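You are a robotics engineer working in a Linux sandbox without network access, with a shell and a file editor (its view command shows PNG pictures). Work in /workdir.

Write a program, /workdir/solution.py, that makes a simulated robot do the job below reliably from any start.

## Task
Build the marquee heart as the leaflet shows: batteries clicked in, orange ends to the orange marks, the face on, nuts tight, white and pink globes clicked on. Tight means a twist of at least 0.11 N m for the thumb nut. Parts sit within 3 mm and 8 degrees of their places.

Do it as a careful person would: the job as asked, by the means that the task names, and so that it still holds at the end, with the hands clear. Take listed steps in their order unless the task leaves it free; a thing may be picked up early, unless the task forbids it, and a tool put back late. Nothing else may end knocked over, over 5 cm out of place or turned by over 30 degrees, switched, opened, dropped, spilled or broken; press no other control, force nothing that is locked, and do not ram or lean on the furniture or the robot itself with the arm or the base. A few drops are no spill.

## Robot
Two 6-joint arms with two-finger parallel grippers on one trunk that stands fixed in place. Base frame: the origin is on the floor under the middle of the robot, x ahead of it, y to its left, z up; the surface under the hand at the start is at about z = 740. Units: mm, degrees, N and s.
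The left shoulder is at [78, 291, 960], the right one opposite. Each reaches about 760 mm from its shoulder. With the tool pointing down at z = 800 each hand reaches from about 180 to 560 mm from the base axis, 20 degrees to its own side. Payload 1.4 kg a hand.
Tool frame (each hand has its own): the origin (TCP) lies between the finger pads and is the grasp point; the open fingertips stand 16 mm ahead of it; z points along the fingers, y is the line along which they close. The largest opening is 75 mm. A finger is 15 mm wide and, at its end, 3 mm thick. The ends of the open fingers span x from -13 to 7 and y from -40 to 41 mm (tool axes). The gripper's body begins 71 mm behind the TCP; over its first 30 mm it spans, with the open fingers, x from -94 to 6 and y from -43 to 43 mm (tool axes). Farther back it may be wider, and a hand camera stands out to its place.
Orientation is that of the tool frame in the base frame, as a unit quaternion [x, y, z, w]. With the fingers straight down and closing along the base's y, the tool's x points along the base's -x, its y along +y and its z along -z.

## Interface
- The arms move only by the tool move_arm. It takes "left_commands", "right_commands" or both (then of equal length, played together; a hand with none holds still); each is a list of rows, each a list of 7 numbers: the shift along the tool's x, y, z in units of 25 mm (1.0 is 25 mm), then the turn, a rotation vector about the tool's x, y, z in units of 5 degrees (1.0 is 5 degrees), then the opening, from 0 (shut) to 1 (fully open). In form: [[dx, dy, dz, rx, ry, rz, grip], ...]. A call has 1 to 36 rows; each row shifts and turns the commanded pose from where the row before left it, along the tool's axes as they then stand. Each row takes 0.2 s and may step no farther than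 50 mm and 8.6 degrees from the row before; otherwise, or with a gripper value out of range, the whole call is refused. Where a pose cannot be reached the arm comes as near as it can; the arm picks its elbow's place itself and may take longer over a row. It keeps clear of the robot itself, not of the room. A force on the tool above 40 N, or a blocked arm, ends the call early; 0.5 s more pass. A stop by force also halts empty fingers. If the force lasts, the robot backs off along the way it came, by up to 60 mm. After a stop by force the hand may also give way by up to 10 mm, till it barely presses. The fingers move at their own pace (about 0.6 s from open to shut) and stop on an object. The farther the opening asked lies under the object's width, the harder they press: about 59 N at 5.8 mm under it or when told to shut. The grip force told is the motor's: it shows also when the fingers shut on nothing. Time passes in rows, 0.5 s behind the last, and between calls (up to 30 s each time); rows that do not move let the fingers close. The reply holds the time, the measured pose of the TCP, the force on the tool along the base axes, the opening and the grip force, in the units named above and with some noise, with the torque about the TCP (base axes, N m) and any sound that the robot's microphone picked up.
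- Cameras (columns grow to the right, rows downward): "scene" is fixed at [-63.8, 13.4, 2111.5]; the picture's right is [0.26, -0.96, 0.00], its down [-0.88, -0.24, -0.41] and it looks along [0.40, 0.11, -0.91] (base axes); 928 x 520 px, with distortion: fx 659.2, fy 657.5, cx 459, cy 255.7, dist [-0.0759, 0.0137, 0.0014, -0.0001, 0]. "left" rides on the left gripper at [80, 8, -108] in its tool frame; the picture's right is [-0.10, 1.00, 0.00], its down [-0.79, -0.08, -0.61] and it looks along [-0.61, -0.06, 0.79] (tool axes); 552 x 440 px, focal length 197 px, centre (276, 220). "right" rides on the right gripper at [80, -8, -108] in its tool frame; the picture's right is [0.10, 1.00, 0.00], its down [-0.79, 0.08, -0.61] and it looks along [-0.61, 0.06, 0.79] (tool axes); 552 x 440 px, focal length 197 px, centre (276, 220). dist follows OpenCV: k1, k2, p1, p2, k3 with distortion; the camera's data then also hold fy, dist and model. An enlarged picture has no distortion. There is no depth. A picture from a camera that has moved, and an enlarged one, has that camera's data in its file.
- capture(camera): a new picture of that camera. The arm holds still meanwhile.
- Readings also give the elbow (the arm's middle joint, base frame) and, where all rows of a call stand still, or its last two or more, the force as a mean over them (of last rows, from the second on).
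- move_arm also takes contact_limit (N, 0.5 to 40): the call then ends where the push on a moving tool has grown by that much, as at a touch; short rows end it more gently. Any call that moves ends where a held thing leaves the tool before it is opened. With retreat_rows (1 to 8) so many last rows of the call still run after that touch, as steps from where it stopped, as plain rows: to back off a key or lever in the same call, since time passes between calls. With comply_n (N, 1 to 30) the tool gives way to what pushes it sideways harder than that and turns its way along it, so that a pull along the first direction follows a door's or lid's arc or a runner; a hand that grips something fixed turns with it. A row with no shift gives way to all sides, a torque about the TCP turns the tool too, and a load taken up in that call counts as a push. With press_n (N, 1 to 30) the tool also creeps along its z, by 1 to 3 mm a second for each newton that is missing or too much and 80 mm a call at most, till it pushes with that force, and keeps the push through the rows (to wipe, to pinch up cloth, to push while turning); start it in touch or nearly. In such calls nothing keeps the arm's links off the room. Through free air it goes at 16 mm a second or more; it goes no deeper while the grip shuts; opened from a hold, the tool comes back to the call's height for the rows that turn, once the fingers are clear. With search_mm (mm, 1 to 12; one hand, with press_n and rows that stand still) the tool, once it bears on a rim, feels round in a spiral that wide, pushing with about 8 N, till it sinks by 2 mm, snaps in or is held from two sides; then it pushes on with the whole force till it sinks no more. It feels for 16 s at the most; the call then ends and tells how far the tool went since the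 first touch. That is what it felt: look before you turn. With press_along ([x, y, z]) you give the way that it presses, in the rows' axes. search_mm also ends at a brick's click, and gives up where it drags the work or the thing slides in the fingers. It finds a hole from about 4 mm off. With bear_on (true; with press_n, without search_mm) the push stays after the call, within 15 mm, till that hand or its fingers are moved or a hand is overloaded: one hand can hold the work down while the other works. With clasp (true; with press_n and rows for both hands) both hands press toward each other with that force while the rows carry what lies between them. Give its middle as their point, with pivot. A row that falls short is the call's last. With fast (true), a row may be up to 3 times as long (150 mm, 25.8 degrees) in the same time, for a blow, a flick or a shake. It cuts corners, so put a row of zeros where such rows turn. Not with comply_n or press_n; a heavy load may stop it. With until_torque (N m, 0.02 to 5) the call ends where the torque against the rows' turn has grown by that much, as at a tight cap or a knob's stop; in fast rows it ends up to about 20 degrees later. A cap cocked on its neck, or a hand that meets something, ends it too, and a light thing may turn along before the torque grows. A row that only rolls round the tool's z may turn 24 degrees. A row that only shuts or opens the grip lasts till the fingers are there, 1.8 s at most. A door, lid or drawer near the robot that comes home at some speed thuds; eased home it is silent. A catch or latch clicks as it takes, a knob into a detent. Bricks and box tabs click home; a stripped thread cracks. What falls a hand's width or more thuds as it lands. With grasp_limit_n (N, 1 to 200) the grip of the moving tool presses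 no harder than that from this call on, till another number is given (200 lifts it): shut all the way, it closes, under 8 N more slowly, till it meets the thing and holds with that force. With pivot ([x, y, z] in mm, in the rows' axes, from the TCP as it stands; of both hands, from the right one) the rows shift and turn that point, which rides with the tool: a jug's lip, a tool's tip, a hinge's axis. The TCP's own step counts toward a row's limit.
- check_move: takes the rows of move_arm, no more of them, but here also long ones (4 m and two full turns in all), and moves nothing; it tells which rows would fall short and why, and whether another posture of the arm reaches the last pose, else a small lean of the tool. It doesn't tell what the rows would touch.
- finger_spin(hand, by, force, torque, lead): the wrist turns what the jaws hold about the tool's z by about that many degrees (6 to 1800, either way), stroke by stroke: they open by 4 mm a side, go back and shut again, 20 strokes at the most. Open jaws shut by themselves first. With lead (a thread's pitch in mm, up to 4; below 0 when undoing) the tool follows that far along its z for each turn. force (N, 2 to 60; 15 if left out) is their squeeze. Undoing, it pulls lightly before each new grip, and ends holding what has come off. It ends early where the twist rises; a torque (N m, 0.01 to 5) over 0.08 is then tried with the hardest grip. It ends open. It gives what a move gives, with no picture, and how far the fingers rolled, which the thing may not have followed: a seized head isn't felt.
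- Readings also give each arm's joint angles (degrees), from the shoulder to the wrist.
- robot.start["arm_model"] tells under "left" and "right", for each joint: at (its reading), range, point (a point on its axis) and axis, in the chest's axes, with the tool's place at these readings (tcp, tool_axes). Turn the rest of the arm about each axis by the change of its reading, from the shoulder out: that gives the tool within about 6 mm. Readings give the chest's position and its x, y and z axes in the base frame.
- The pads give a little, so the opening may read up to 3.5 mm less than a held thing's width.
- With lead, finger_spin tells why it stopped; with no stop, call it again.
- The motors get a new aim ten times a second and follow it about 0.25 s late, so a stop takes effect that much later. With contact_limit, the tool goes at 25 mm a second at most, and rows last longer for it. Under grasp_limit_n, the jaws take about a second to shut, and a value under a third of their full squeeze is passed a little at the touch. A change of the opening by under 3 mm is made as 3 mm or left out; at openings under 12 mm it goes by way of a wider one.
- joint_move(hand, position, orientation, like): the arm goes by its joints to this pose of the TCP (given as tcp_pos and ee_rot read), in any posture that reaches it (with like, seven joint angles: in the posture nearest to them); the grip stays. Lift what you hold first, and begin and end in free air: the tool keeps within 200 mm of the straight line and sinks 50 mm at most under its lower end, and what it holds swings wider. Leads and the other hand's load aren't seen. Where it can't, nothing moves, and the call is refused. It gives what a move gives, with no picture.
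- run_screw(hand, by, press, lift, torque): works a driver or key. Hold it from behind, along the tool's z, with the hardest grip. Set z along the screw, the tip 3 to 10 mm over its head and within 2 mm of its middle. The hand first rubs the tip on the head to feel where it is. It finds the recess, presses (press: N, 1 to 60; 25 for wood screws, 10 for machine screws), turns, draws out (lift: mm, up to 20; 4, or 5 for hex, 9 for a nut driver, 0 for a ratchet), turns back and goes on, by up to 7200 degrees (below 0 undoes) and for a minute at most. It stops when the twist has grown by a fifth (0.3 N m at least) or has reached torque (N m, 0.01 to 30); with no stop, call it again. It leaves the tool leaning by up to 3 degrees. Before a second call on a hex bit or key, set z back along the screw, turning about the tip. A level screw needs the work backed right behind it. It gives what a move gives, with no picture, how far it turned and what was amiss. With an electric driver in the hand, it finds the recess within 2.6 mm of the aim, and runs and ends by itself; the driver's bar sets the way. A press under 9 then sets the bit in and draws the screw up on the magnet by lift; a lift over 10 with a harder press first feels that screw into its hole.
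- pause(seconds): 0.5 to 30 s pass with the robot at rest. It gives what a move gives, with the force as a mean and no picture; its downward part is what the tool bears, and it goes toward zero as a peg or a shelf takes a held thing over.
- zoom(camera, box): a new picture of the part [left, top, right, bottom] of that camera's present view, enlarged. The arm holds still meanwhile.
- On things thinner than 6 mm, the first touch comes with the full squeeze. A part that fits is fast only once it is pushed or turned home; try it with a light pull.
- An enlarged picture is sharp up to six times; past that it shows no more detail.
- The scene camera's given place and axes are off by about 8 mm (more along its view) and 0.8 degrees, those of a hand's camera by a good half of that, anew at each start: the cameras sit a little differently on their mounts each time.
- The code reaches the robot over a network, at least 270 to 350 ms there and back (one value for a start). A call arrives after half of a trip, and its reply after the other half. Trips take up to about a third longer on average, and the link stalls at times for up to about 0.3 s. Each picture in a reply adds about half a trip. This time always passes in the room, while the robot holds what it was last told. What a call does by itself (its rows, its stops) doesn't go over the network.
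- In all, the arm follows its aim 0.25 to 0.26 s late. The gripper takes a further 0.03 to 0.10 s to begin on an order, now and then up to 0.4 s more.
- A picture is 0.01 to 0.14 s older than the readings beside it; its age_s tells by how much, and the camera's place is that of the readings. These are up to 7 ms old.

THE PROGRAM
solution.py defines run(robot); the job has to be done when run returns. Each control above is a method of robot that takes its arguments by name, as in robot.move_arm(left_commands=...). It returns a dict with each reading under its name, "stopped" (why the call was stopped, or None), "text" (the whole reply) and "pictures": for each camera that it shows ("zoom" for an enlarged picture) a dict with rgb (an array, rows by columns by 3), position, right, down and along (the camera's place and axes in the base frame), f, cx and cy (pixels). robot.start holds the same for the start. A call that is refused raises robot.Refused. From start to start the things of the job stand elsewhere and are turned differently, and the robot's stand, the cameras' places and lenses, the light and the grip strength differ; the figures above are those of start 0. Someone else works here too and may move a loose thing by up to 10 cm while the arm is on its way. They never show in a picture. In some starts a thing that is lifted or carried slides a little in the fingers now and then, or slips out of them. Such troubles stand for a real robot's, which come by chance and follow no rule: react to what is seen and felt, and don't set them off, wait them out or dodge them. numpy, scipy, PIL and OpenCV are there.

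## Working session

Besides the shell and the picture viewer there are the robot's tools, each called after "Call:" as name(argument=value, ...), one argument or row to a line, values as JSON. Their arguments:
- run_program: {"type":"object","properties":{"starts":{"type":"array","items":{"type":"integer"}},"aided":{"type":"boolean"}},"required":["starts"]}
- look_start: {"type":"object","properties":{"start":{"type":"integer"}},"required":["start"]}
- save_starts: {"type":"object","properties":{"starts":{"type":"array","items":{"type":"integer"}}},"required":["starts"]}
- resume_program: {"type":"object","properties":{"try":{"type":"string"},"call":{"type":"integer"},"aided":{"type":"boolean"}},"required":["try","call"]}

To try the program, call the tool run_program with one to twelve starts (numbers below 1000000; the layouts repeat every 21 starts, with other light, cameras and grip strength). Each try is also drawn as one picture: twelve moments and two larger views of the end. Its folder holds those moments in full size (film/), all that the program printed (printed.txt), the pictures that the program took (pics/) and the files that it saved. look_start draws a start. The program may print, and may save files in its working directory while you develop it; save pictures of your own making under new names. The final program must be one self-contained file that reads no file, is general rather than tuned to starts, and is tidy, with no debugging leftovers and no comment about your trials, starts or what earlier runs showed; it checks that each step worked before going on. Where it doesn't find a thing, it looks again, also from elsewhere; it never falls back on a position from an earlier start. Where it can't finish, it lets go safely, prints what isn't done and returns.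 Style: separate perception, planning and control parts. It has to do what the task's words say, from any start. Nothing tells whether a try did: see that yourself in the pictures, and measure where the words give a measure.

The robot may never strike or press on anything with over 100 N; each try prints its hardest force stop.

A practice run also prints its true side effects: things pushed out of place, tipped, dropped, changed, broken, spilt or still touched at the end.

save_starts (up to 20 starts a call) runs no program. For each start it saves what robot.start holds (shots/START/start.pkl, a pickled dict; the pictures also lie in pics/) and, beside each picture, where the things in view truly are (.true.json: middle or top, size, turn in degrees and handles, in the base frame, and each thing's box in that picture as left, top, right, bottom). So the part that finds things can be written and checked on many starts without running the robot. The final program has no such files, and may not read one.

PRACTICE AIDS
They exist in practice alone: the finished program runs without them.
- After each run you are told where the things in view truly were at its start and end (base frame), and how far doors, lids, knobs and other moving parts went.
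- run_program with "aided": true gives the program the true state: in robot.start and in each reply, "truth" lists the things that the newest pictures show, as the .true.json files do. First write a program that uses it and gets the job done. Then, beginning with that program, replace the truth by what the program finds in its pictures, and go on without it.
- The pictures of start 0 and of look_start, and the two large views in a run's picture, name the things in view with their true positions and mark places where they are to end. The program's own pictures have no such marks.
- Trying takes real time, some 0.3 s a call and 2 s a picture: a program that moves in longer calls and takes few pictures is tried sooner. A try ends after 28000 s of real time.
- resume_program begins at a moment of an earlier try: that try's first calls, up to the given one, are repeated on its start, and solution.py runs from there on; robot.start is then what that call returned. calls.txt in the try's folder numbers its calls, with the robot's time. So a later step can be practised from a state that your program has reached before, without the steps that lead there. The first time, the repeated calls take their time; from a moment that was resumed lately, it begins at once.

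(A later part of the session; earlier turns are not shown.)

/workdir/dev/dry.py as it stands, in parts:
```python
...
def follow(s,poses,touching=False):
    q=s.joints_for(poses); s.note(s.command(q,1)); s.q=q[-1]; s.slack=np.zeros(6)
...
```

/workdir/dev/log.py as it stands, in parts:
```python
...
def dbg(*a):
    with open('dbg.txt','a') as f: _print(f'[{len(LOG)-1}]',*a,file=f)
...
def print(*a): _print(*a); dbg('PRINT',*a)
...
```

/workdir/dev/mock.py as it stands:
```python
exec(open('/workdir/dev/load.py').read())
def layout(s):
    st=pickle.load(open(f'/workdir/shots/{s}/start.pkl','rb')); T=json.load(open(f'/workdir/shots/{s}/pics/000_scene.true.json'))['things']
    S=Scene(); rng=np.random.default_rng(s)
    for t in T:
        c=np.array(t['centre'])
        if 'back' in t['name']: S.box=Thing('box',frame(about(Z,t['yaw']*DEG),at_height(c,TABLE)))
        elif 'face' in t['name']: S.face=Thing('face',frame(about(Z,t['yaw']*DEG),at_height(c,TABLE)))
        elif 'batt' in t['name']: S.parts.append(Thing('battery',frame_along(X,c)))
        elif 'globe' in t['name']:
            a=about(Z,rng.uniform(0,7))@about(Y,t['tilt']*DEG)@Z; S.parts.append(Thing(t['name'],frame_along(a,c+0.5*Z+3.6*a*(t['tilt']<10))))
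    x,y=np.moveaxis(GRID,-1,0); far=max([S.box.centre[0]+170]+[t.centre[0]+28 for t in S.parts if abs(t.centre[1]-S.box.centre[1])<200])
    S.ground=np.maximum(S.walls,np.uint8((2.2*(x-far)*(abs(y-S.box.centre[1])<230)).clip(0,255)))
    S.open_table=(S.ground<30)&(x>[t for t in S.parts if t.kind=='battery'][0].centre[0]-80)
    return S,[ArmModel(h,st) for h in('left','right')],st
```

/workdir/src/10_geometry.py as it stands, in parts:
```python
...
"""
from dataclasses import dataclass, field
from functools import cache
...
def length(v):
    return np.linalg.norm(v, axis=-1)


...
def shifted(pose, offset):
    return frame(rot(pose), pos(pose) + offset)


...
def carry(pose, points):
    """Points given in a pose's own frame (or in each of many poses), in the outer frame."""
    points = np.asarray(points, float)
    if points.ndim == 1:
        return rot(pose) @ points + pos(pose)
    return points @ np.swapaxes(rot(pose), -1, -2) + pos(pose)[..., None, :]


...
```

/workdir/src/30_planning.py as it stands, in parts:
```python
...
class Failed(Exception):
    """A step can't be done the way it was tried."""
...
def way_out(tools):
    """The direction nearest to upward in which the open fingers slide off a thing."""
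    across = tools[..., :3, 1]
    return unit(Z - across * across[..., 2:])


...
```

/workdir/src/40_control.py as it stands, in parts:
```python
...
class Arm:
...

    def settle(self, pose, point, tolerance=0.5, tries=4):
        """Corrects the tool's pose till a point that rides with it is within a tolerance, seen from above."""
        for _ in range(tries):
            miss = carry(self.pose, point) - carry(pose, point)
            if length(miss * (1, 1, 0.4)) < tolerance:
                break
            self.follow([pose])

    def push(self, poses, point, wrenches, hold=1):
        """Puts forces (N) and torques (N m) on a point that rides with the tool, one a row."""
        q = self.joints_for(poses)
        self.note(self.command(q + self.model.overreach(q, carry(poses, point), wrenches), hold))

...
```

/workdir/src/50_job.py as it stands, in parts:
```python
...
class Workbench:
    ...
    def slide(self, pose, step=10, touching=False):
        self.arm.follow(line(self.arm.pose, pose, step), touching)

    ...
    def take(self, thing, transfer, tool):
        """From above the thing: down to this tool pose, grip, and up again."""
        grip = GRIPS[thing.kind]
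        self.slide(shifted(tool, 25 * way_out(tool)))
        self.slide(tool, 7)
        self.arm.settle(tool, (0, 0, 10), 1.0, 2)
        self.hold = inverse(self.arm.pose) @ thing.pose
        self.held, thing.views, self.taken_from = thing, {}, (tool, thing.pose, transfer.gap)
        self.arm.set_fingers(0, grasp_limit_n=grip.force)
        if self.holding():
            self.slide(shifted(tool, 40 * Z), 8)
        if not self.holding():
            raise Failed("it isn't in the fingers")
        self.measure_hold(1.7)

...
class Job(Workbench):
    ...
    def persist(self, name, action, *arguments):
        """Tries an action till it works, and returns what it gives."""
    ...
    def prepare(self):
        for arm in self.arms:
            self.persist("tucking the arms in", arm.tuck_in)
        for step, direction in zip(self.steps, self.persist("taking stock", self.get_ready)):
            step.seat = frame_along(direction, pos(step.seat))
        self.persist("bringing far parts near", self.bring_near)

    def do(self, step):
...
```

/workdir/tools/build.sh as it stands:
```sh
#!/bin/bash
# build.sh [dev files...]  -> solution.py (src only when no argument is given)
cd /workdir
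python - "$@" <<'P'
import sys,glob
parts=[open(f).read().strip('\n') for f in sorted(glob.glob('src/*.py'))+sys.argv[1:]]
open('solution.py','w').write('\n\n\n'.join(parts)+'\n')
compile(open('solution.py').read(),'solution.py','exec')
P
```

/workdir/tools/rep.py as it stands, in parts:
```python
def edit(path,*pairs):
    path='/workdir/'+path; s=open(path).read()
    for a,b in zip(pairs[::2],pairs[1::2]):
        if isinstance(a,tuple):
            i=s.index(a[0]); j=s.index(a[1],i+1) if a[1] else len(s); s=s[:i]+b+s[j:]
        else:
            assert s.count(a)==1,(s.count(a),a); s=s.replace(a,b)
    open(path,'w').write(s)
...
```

```bash
cd /workdir && sed -n 340,670p src/20_perception.py; cat tools/rep.py
```

```text
        return np.concatenate(parts)

    first = [model.errors / model.SPREAD for model in models]
    first += [np.r_[pos(seen[-1].pose)[:2], yaw_of(seen[-1].pose) / DEG] for seen in landmarks]
    return adopt(least_squares(misses, np.concatenate(first), max_nfev=25, ftol=1e-4).x)


@dataclass(eq=False)
class Thing:
    kind: str
    pose: np.ndarray
    quality: float = 0.0  # how well it was seen
    views: dict = field(default_factory=dict)  # close looks at it as it now lies, with where each showed it
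    seat: np.ndarray = None  # its pose in the frame of the box, once it is built in
    tries: int = 0  # how often it has been chosen

    @property
    def centre(self):
        return pos(self.pose)

    @property
    def axis(self):
        return axis_of(self.pose)

    @property
    def solids(self):
        return [carry(self.pose, corners) for corners, _ in SHAPES[self.kind].solids]

    @property
    def bulk(self):
        return self.solids + [carry(self.pose, corners) for corners in SHAPES[self.kind].slabs]


def looks_like(kind, colours):
    """Which colours are those of this kind of thing (of a battery: its blue part)."""
    red, green, blue = np.moveaxis(colours, -1, 0)
    if kind == "white globe":
        return (green > 0.7) & (red < 1.22 * green) & (blue > 0.8 * green) & (blue < 1.12 * red)
    if kind == "pink globe":
        return (red > 1.25 * green) & (blue > 1.1 * green) & (blue > 0.5 * red) & (red > 0.45)
    if kind == "nut":
        return (green - blue > 0.33 * red) & (green > 0.6 * red) & (red > 0.2)
    if kind == "orange":
        return (green < 0.66 * red) & (green > 0.42 * red) & (blue < 0.62 * green) & (red > 0.6)
    return (blue > 1.4 * red) & (blue > 0.3)


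def roundness(view, light, grid, cell):
    """For each point of a grid, how much of a ball's outline shows round it."""
    slope = np.stack(np.gradient(light)[::-1], -1)
    slope = (slope / np.maximum(length(slope), 0.03)[..., None]).astype(np.float32)
    lean = (grid - view.eye)[..., :2] / (view.eye - grid)[..., 2:]
    cells = np.stack(np.indices(light.shape)[::-1], -1)
    total = 0
    for way in circle(20):
        stretched = way + lean * (lean @ way / (1 + np.hypot(1, length(lean))))[..., None]
        there = cv2.remap(slope, (cells + stretched * BALL / cell).astype(np.float32), None, cv2.INTER_NEAREST)
        total = total + (there @ way) ** 4 / 20
    return cv2.GaussianBlur(total, (0, 0), 0.7) - 0.1


def spots(view, kind, centre, radius):
    """Points near centre where the picture has a patch of that kind's colour and size."""
    cell = 1.5
    ticks = np.arange(-radius - 24, radius + 24, cell)
    grid = at_height(np.stack(np.meshgrid(ticks, ticks), -1) + centre[:2], centre[2])
    colours, seen = from_above(view, grid)
    alike = (looks_like(kind, colours) & seen).astype(np.float32)
    score = cv2.GaussianBlur(alike, (0, 0), 6 / cell)
    if kind == "white globe":
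        score = (score > 0.75) * roundness(view, colours @ LIGHT, grid, cell)
    peaks = (score == ndimage.maximum_filter(score, 13)) & (score > 0.33) & (length(grid - centre) < radius)
    labels, count = ndimage.label(ndimage.binary_dilation(peaks, iterations=2))
    return [grid[labels == i].mean(0) for i in range(1, count + 1)]


def likely_poses(view, kind, spot):
    """The ways in which a thing that shows at this spot may be lying."""
    around = at_height(circle(12), 0)
    if kind == "nut":
        return [frame_along(axis, spot + shift * axis) for axis in (Z, -Z, *around) for shift in (0, 3.5)]
    if kind == "battery":
        orange = looks_like("orange", view.colours(view.project(
            spot + np.arange(12, 42, 2)[:, None, None] * at_height(circle(72), 0))))
        axis = at_height(circle(72), 0)[np.argmax(ndimage.uniform_filter1d(orange.mean(0), 5, mode="wrap"))]
        return [frame_along(axis, spot + shift * axis) for shift in (0, 4, 8, 12, 16)]
    axes = [Z, *(around + 0.15 * Z), *(around[::2] - 0.7 * Z), *(around[1::2] + Z)]
    return [frame_along(axis, spot) for axis in axes]


def has_colour(view, thing):
    middle = thing.centre - (thing.kind == "battery") * 8 * thing.axis
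    ring = view.project(middle) + circle(16) * 5.5 * view.f / view.depth(middle)
    return looks_like(thing.kind, view.colours(ring[None])).mean() > 0.45


def fit_held(view, kind, hold, slack):
    """How a thing sits in the fingers: within slack (mm) of a given hold, unless it has clearly slid."""
    shape = SHAPES[kind]
    stayed = fit([view], shape, view.tool @ hold, slack * spread_of(1, 1, 1.5, 1.5), reaches=(slack + 1, 1.5, 1))
    if stayed.share > 0.85:
        return stayed
    slides = [np.r_[0.82 * shift, -hold[1, 3], 0.57 * shift, 0, tilt * DEG, 0]
              for shift, tilt in product(np.arange(-7.5, 8, 2.5), (-36, -18, 0, 18, 36))]
    slid = max((fit([view], shape, view.tool @ nudged(hold, slide), spread_of(1.5, 1.5, 6, 6), reaches=(2, 1.5, 1))
                for slide in slides), key=lambda sighting: sighting.merit)
    return slid if slid.share > max(stayed.share + 0.14, 0.6) else stayed


def marked_end(views, box, holder):
    """The direction along the box's x in which a battery holder has its orange mark."""
    ends = [carry(box, at_height(holder + np.c_[np.full(9, side * (HOLDER_END - 2)), -6:6:9j], HOLDER_TOP))
            for side in (-1, 1)]
    looks = [from_above(view, np.array(ends)) for view in views]
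    redness = sum((colours @ REDNESS).sum(1) for colours, seen in looks if seen.all())
    return X if redness[1] > redness[0] else -X


def sharpness(view, points):
    """How well a picture shows these points: from near, from above and enlarged."""
    sight = view.eye - points
    return view.shows(points) * 60 * view.f ** 0.3 * sight[..., 2] ** 2 / length(sight) ** 3


def mosaic(views, height):
    """The colours of the map's cells at a height over the table, each from the pictures that show it best."""
    grid = at_height(GRID[::2, ::2] + 0.5, TABLE + height)
    total, weights = 0, 1e-30
    for view in views:
        weight = sharpness(view, grid)[..., None] ** 10
        total, weights = total + weight * view.colours(view.project(grid)), weights + weight
    return cv2.resize(np.float32(total / weights), GRID_SHAPE[::-1])


def patches(mask, width, area):
    """The outlines of a mask's patches that are at least so wide and so large."""
    solid = cv2.morphologyEx(np.uint8(mask), cv2.MORPH_OPEN, np.ones((width, width)))
    outlines = cv2.findContours(solid, cv2.RETR_EXTERNAL, cv2.CHAIN_APPROX_SIMPLE)[0]
    return [outline for outline in outlines if cv2.contourArea(outline) >= area]


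def filled(outline):
    return cv2.fillPoly(np.zeros(GRID_SHAPE, np.uint8), [np.int32(np.round(outline))], 1) > 0


def rectangle_round(outline):
    return filled(cv2.boxPoints(cv2.minAreaRect(outline)))


def distance_from(mask):
    return cv2.distanceTransform(np.uint8(~mask), cv2.DIST_L2, 5)


def footprint(heart):
    return filled((carry(heart.pose, at_height(OUTLINE, 0))[:, :2] - GRID_ORIGIN)[:, ::-1])


class Scene:
    """What is known of the table and of the things on it."""

    def __init__(self):
        x, y = np.moveaxis(GRID, -1, 0)
        self.walls = np.uint8(np.select([y < -590, in_trunk(GRID)], [WALL, 235]))
        self.ground = np.maximum(self.walls, np.uint8(np.clip(2 * (x - 600), 40, WALL)))
        self.level = np.zeros(GRID_SHAPE, np.uint8)  # the height of what things lie on
        self.open_table = np.ones(GRID_SHAPE, bool)
        self.front = 0  # x of the table's edge
        self.box = self.face = None
        self.parts = []

    @property
    def things(self):
        return [thing for thing in (self.box, self.face, *self.parts) if thing]

    @property
    def box_looks(self):
        return "box" if self.face.seat is None else "heart"

    def loose(self, kind):
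        return [thing for thing in self.things if thing.kind == kind and thing.seat is None]

    def move_box(self, pose):
        """Notes where the box now stands, with all that is built into it."""
        self.box.pose = flat_on_table(pose)
        for thing in self.things:
            if thing.seat is not None:
                thing.pose = self.box.pose @ thing.seat

    def solids_near(self, point, radius, but=()):
        return [solid for thing in self.things if thing not in but
                for solid in thing.solids if length(solid[0] - point) < radius]

    def map_table(self, views):
        """Finds the table's edge, the boards with their pegs, and the leaflet and the cartons behind."""
        colours = mosaic(views, BOARD_HEIGHT + 2)
        red, green, blue = np.moveaxis(colours, -1, 0)
        x, y = np.moveaxis(GRID, -1, 0)
        grey = (np.abs(red - blue) < 0.16 * green) & (green > 0.65)
        self.front = GRID_ORIGIN[0] + np.argmax(grey.mean(1) > 0.55)
        table = x >= self.front
        spare = table & (distance_from(footprint(self.box) | footprint(self.face)) > 14)

        tall = (x > 880) | ((x > 720) & (y > 470))
        pictures = patches(spare & (x > 580) & (green < 0.8 * red) & (blue > 0.9 * green), 9, 2500)
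        if pictures:
            tall |= distance_from(rectangle_round(np.concatenate(pictures))) < 30
        boards = np.zeros(GRID_SHAPE, bool)
        brown = (blue < np.where(green < 0.78, 0.88, 0.75) * red) & (blue < green)
        brown |= distance_from(looks_like("battery", colours)) < 6
        for outline in patches(spare & ~tall & brown, 27, 3000):
            patch = filled(outline)
            if x[patch].min() > 650:
                tall |= patch
            else:
                rectangle = rectangle_round(outline)
                boards |= rectangle if patch.sum() > 0.7 * rectangle.sum() else patch
        wood = np.median(green[boards]) if boards.any() else 1
        pegs = boards & (green > 1.45 * wood) & (blue < 0.85 * green) & (blue > 0.55 * green)

        self.level = np.uint8(BOARD_HEIGHT * boards)
        heights = self.level + PEG_HEIGHT * pegs + 2.2 * np.cumsum(tall, 0)
        self.ground = np.maximum(self.walls, np.uint8(heights.clip(max=WALL)))
        self.open_table = table & (self.ground < 30) & (x < 830)

    def support(self, point):
        """The z of what a thing at this point lies on."""
        for heart, height in ((self.face, FACE_PLATE), (self.box, BOX_FLOOR)):
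            if cv2.pointPolygonTest(np.float32(OUTLINE), carry(inverse(heart.pose), point)[:2].tolist(), False) > 0:
                return heart.centre[2] + height
        return TABLE + on_map(self.level, point)

    def lift_of(self, thing):
        return min(solid[:, 2].min() for solid in thing.solids) - self.support(thing.centre)

    def likelihood(self, thing, expected):
        """Up to 1, by how well a thing could rest in its pose, and whether that is the expected one."""
        toppling = "globe" in thing.kind and 8 * DEG < angle_between(thing.axis, Z) < 48 * DEG
        surprising = expected and angle_between(thing.axis, expected.axis) > 15 * DEG
        return np.interp(abs(self.lift_of(thing)), (3, 7), (1, 0.75)) * (1 - 0.7 * toppling) * (0.9 if surprising else 1)

    def identify(self, views, kind, spot, expected=None):
        """The thing of that kind at a spot, if the pictures bear it out."""
        shape, others = SHAPES[kind], self.solids_near(spot, 70, but=[expected])
        if "globe" in kind:
            ball = Shape(shape.solids[:1], any_contrast=shape.any_contrast)
            ball = fit(views, ball, frame(position=spot), spread_of(5, 6, 1, 1), others, (5, 3, 2))
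            if ball.share < 0.35:
                return None
            spot = pos(ball.pose)

        def refined(guesses, reaches):
            tilts = [15 if "globe" in kind and guess[2, 2] < 0.99 else 0.7 for guess in guesses]
            tries = [fit(views, shape, guess, spread_of(4, 5, tilt, 20), others, reaches)
                     for guess, tilt in zip(guesses, tilts)]
            return sorted(tries, key=lambda seen: seen.merit * self.likelihood(Thing(kind, seen.pose), expected))

        guesses = [seen.pose for seen in refined(likely_poses(views[-1], kind, spot), (4, 2))[-4:]]
        if expected:
            guesses += [frame(rot(expected.pose), spot + shift) for shift in (ORIGIN, *at_height(3 * circle(6), 0))]
        best = refined(guesses, (2, 1))[-1]
        thing = Thing(kind, best.pose, best.share)
        if best.share < 0.5 or best.count < 15 or not has_colour(views[-1], thing):
            return None
        sight = views[-1].eye - thing.centre
        thing.pose = shifted(thing.pose, sight / sight[2] * max(-1.5 - self.lift_of(thing), 0))
        return thing

    def recheck(self, view, thing):
        """Revises a part's pose by a close picture. Returns whether it is still about where it was."""
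        near = sorted(spots(view, thing.kind, thing.centre, 24), key=lambda spot: length(spot - thing.centre))
        for spot in near + [thing.centre]:
            seen = self.identify([view], thing.kind, spot, thing)
            if seen and not self.is_known(view, thing.kind, seen.centre, but=thing):
                earlier = [old for old, there in thing.views.items() if in_line(old, seen.centre, there, 6)
                           and angle_between(there - old.eye, seen.centre - view.eye) > 12 * DEG]
                if earlier:
                    old = max(earlier, key=lambda old: length(old.eye - view.eye))
                    old.bring_in_line(thing.views[old], view.eye, seen.centre)
                    seen = self.identify([old, view], thing.kind, seen.centre, thing) or seen
                thing.pose = fit([view], SHAPES[thing.kind], seen.pose, spread_of(2, 0.3, 0.3, 1), reaches=(2, 1)).pose
                thing.quality, thing.views[view] = seen.quality, thing.centre
                return True
        return False

    def is_known(self, view, kind, point, also=(), but=None):
        return any(in_line(view, point, thing.centre) for thing in (*self.parts, *also)
                   if thing.kind == kind and thing is not but)

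    def spot_things(self, views, kind, centre=None):
        """Things of a kind that show in the pictures (round a point, if one is given) and aren't known yet."""
        found = []
        for view in views:
            middle = view.on_level(PICTURE * (0.5, 0.35), TABLE) if centre is None else centre
            candidates = spots(view, kind, at_height(middle, TABLE + 14), 230)
            if self.face.seat is not None:
                candidates += spots(view, kind, self.box.centre + (DECK + 12) * Z, 120)
            for spot in candidates:
                rests = on_map(self.open_table, spot) and 0 < spot[2] - self.support(spot) < 25
                among_posts = kind != "battery" and self.support(spot) == TABLE + BOX_FLOOR
                if not rests or among_posts or self.is_known(view, kind, spot, found):
                    continue
                helpers = sorted((other for other in views if other.shows(spot) and length(other.eye - view.eye) > 60),
                                 key=lambda other: sharpness(other, spot))[-2:]
                thing = self.identify([view], kind, spot)
                if thing and helpers:
                    thing = self.identify([*helpers, view], kind, thing.centre) or thing
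                found += [thing] if thing and not self.is_known(view, kind, thing.centre, found) else []
        return found

    def take_stock(self, views, kind, centre=None, tries=0):
        """Adds the parts of a kind that the pictures show; of too many, the doubtful ones are left out.

        Returns whether all are now accounted for."""
        found = self.spot_things(views, kind, centre)
        for thing in found:
            thing.tries = tries
        ranked = sorted([part for part in self.parts if part.kind == kind] + found,
                        key=lambda part: (part.seat is None, -part.quality))
        kept = [part for i, part in enumerate(ranked) if i < PARTS[kind] or part.quality > 0.72]
        self.parts = [part for part in self.parts if part.kind != kind] + kept
        return sum(part.seat is not None or part.quality > 0.68 for part in kept) >= PARTS[kind]


def in_line(view, a, b, within=17):
    """Whether two points show at nearly the same place."""
    return length(view.project(a) - view.project(b)) * view.depth(a) / view.f < within
def edit(path,*pairs):
    path='/workdir/'+path; s=open(path).read()
    for a,b in zip(pairs[::2],pairs[1::2]):
        if isinstance(a,tuple):
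            i=s.index(a[0]); j=s.index(a[1],i+1) if a[1] else len(s); s=s[:i]+b+s[j:]
        else:
            assert s.count(a)==1,(s.count(a),a); s=s.replace(a,b)
    open(path,'w').write(s)
G,PE,PL,C,J=['src/'+n+'.py' for n in '10_geometry 20_perception 30_planning 40_control 50_job'.split()]
```

```bash
cd /workdir && python - <<'E'
import glob,re,numpy as np
rows=[]
for d in sorted(glob.glob('runs/021_*')):
    L=open(d+'/dbg.txt').read().split('\n')
    for i,l in enumerate(L):
        if ' settle ' in l:
            v=np.array(re.findall(r'-?\d+\.?\d*',l.split('settle')[1]),float)
            nxt=' | '.join(x[:60] for x in L[i+1:i+3])
            rows.append((np.linalg.norm(v[:3]),d[-3:],l.split()[0],v[:3],nxt))
rows.sort(key=lambda r:-r[0])
print(len(rows),np.percentile([r[0] for r in rows],[50,90,95,99]))
for r in rows[:14]: print(round(r[0],1),*r[1:])
E
```

```text
339 [1.03411798 2.35047354 3.05699892 5.09511006]
17.1 227 [1160] [ 9.21  1.78 14.25] [1161] STOPPED stopped in row 1 (right hand): the held thing | [1161] FAILED stopped in row 1 (right hand): the held thing 
14.2 224 [862] [ 7.59 -0.07 12.  ] [863] fingers 0 -> 22.2 21.8 | [865] hold [-8.  -0.6 19.9] ax [-0.56  0.08 -0.83] q0.99 n80
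6.9 219 [309] [-2.28 -0.77  6.45] [310] fingers 0 -> 19.5 25.6 | [312] hold [-1.7  0.3 14.2] ax [ 0.99  0.01 -0.11] q0.99 n12
5.2 227 [394] [2.52 1.51 4.3 ] [395] fingers 0 -> 19.7 21.1 | [397] hold [ 6.4  0.5 11.9] ax [-0.78 -0.   -0.63] q0.87 n75
4.9 211 [866] [0.05 0.33 4.9 ] [867] fingers 0 -> 22.9 21.8 | [869] hold [-2.6 -0.4 12.1] ax [-0.79 -0.01 -0.62] q0.92 n83
4.8 211 [587] [-3.81  2.59 -1.49] [588] fingers 0 -> 23.7 22.2 | [590] hold [-6.1 -0.3  7.8] ax [-0.96  0.03  0.28] q0.95 n73
4.5 213 [641] [3.93 1.85 1.09] [642] fingers 0 -> 23.3 21.8 | [644] hold [ 1.1 -0.5  9.2] ax [-0.26  0.   -0.97] q0.99 n76
4.0 213 [342] [ 3.93 -0.16 -0.92] [343] fingers 0 -> 19.8 21.4 | [345] hold [-4.9 -0.5  8.4] ax [ 0.27 -0.   -0.96] q1.00 n12
3.9 212 [471] [-0.16  1.55 -3.57] [472] fingers 0 -> 20.0 25.1 | [474] hold [-2.7  0.7  9.1] ax [-0.38 -0.01 -0.92] q1.00 n11
3.4 212 [680] [ 0.43 -2.27  2.46] [681] fingers 0 -> 22.9 25.1 | [683] hold [-3.5  0.4 11. ] ax [-0.96 -0.02 -0.29] q0.97 n82
3.4 215 [1028] [-2.79  1.72 -0.77] [1029] fingers 0 -> 23.0 24.7 | [1031] hold [-4.1 -0.3 10.3] ax [-0.22 -0.   -0.97] q0.88 n7
3.3 223 [687] [3.18 0.52 0.9 ] [688] fingers 0 -> 23.4 25.5 | [690] hold [ 1.3 -1.5  9.6] ax [-0.26  0.01 -0.96] q0.86 n79
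3.3 215 [109] [ 0.31 -0.41  3.23] [110] fingers 0 -> 12.6 37.5 | [112] hold [-1.6 -0.3 17.8] ax [-0.96  0.02  0.28] q1.00 n75
3.2 211 [299] [0.13 1.13 3.02] [300] fingers 0 -> 19.8 21.5 | [302] hold [ 0.7 -0.1 13.3] ax [-0.01  0.01 -1.  ] q0.82 n13
```

```bash
cd /workdir && python - <<'E'
import sys; sys.path.insert(0,'/workdir/tools'); from rep import *
edit(J,'''        self.arm.settle(tool, (0, 0, 10), 1.0, 2)
''','''        if self.arm.settle(tool, (0, 0, 10), 1.0, 2) > 6.5:
            thing.views = {}
            self.slide(shifted(tool, 45 * way_out(tool)), 8)
            raise Failed("the fingers don't get round it")
''',
'''        self.persist("bringing far parts near", self.bring_near)
''','''        with suppress(Failed):
            self.persist("bringing far parts near", self.bring_near)
''')
edit(G,'from dataclasses import','from contextlib import suppress\nfrom dataclasses import')
edit(C,('    def settle(','    def push('),'''    def settle(self, pose, point, tolerance, tries):
        """Corrects the tool's pose till a point that rides with it is within a tolerance, seen from above.

        Returns how far off that point remains.
        """
        for _ in range(tries):
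            if length((carry(self.pose, point) - carry(pose, point)) * (1, 1, 0.4)) < tolerance:
                break
            self.follow([pose])
        return length(carry(self.pose, point) - carry(pose, point))

''')
E
tools/build.sh dev/log.py; (OMP_NUM_THREADS=1 python dev/dry.py 0 3 7 15 > /tmp/d1.txt 2>&1 & OMP_NUM_THREADS=1 python dev/dry.py 4 16 18 19 20 > /tmp/d2.txt 2>&1; wait); cat /tmp/d1.txt /tmp/d2.txt
```

```text
0: The heart is built.
   calls 817 sim 1360s cpu 108s
3: The heart is built.
   calls 761 sim 1253s cpu 68s
7: The heart is built.
   calls 763 sim 1283s cpu 77s
15: The heart is built.
   calls 745 sim 1270s cpu 82s
4: The heart is built.
   calls 759 sim 1231s cpu 102s
16: The heart is built.
   calls 803 sim 1330s cpu 96s
18: The heart is built.
   calls 747 sim 1267s cpu 85s
19: The heart is built.
   calls 779 sim 1321s cpu 77s
20: pink globe 6: there is none to be found
pink globe 6: there is none to be found
pink globe 6: there is none to be found
pink globe 6: there is none to be found
pink globe 6: there is none to be found
pink globe 6: there is none to be found
Giving up: pink globe 6 didn't work in 6 attempts
Not done: pink globe 6
   calls 950 sim 1373s cpu 76s
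```

```bash
cd /workdir && cat dev/mock.py | head -40; python - <<'E'
import json,glob
for f in glob.glob('/workdir/shots/20/pics/*.true.json')+glob.glob('/workdir/shots/20/*.true.json'):
    T=json.load(open(f)); T=T if isinstance(T,list) else T.get('things',T)
    print(f,[ (t['name'],t.get('centre')) for t in T if 'pink' in t['name']])
E
python -c "print([(s,s%21) for s in (315,318,321,322,326,319,330,331,333,334,335,332)])"
```

```text
exec(open('/workdir/dev/load.py').read())
def layout(s):
    st=pickle.load(open(f'/workdir/shots/{s}/start.pkl','rb')); T=json.load(open(f'/workdir/shots/{s}/pics/000_scene.true.json'))['things']
    S=Scene(); rng=np.random.default_rng(s)
    for t in T:
        c=np.array(t['centre'])
        if 'back' in t['name']: S.box=Thing('box',frame(about(Z,t['yaw']*DEG),at_height(c,TABLE)))
        elif 'face' in t['name']: S.face=Thing('face',frame(about(Z,t['yaw']*DEG),at_height(c,TABLE)))
        elif 'batt' in t['name']: S.parts.append(Thing('battery',frame_along(X,c)))
        elif 'globe' in t['name']:
            a=about(Z,rng.uniform(0,7))@about(Y,t['tilt']*DEG)@Z; S.parts.append(Thing(t['name'],frame_along(a,c+0.5*Z+3.6*a*(t['tilt']<10))))
    x,y=np.moveaxis(GRID,-1,0); far=max([S.box.centre[0]+170]+[t.centre[0]+28 for t in S.parts if abs(t.centre[1]-S.box.centre[1])<200])
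    S.ground=np.maximum(S.walls,np.uint8((2.2*(x-far)*(abs(y-S.box.centre[1])<230)).clip(0,255)))
    S.open_table=(S.ground<30)&(x>[t for t in S.parts if t.kind=='battery'][0].centre[0]-80)
    return S,[ArmModel(h,st) for h in('left','right')],st
/workdir/shots/20/pics/000_scene.true.json [('pink globe', [581.0, -62.0, 752.0]), ('pink globe', [591.0, -119.0, 752.0]), ('pink globe', [584.0, 218.0, 752.0]), ('pink globe', [334.0, -305.0, 752.0]), ('pink globe', [482.0, -49.0, 760.0]), ('pink globe', [550.0, -180.0, 752.0])]
/workdir/shots/20/pics/000_right.true.json [('pink globe', [581.0, -62.0, 752.0]), ('pink globe', [591.0, -119.0, 752.0]), ('pink globe', [584.0, 218.0, 752.0]), ('pink globe', [334.0, -305.0, 752.0]), ('pink globe', [482.0, -49.0, 760.0]), ('pink globe', [550.0, -180.0, 752.0])]
/workdir/shots/20/pics/000_left.true.json [('pink globe', [581.0, -62.0, 752.0]), ('pink globe', [591.0, -119.0, 752.0]), ('pink globe', [584.0, 218.0, 752.0]), ('pink globe', [334.0, -305.0, 752.0]), ('pink globe', [482.0, -49.0, 760.0]), ('pink globe', [550.0, -180.0, 752.0])]
[(315, 0), (318, 3), (321, 6), (322, 7), (326, 11), (319, 4), (330, 15), (331, 16), (333, 18), (334, 19), (335, 20), (332, 17)]
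```

```bash
cd /workdir && grep -nE "FAILED|False|SEARCH" /tmp/dry4/dbg.txt | cut -c1-200 | head -8; grep -cE "FAILED" /tmp/dry0/dbg.txt
```

```text
2661:[4] refresh pink globe False [482.  -49.  760.5] ax [-1.    0.   -0.02] q1.00 1 
2662:[4] SEARCH pink globe (array([482. , -49. , 760.5]), 1) [[581.0, -62.0, 752.0], [591.0, -119.0, 752.0], [584.0, 218.0, 752.0], [334.0, -305.0, 752.0], [550.0, -180.0, 752.0]]
2812:[4] SEARCH pink globe () []
2813:[4] FAILED there is none to be found < choose fetch click_in persist do _do2 build run run <module>
2815:[4] SEARCH pink globe () []
2816:[4] FAILED there is none to be found < choose fetch click_in persist do _do2 build run run <module>
2818:[4] SEARCH pink globe () []
2819:[4] FAILED there is none to be found < choose fetch click_in persist do _do2 build run run <module>
0
```

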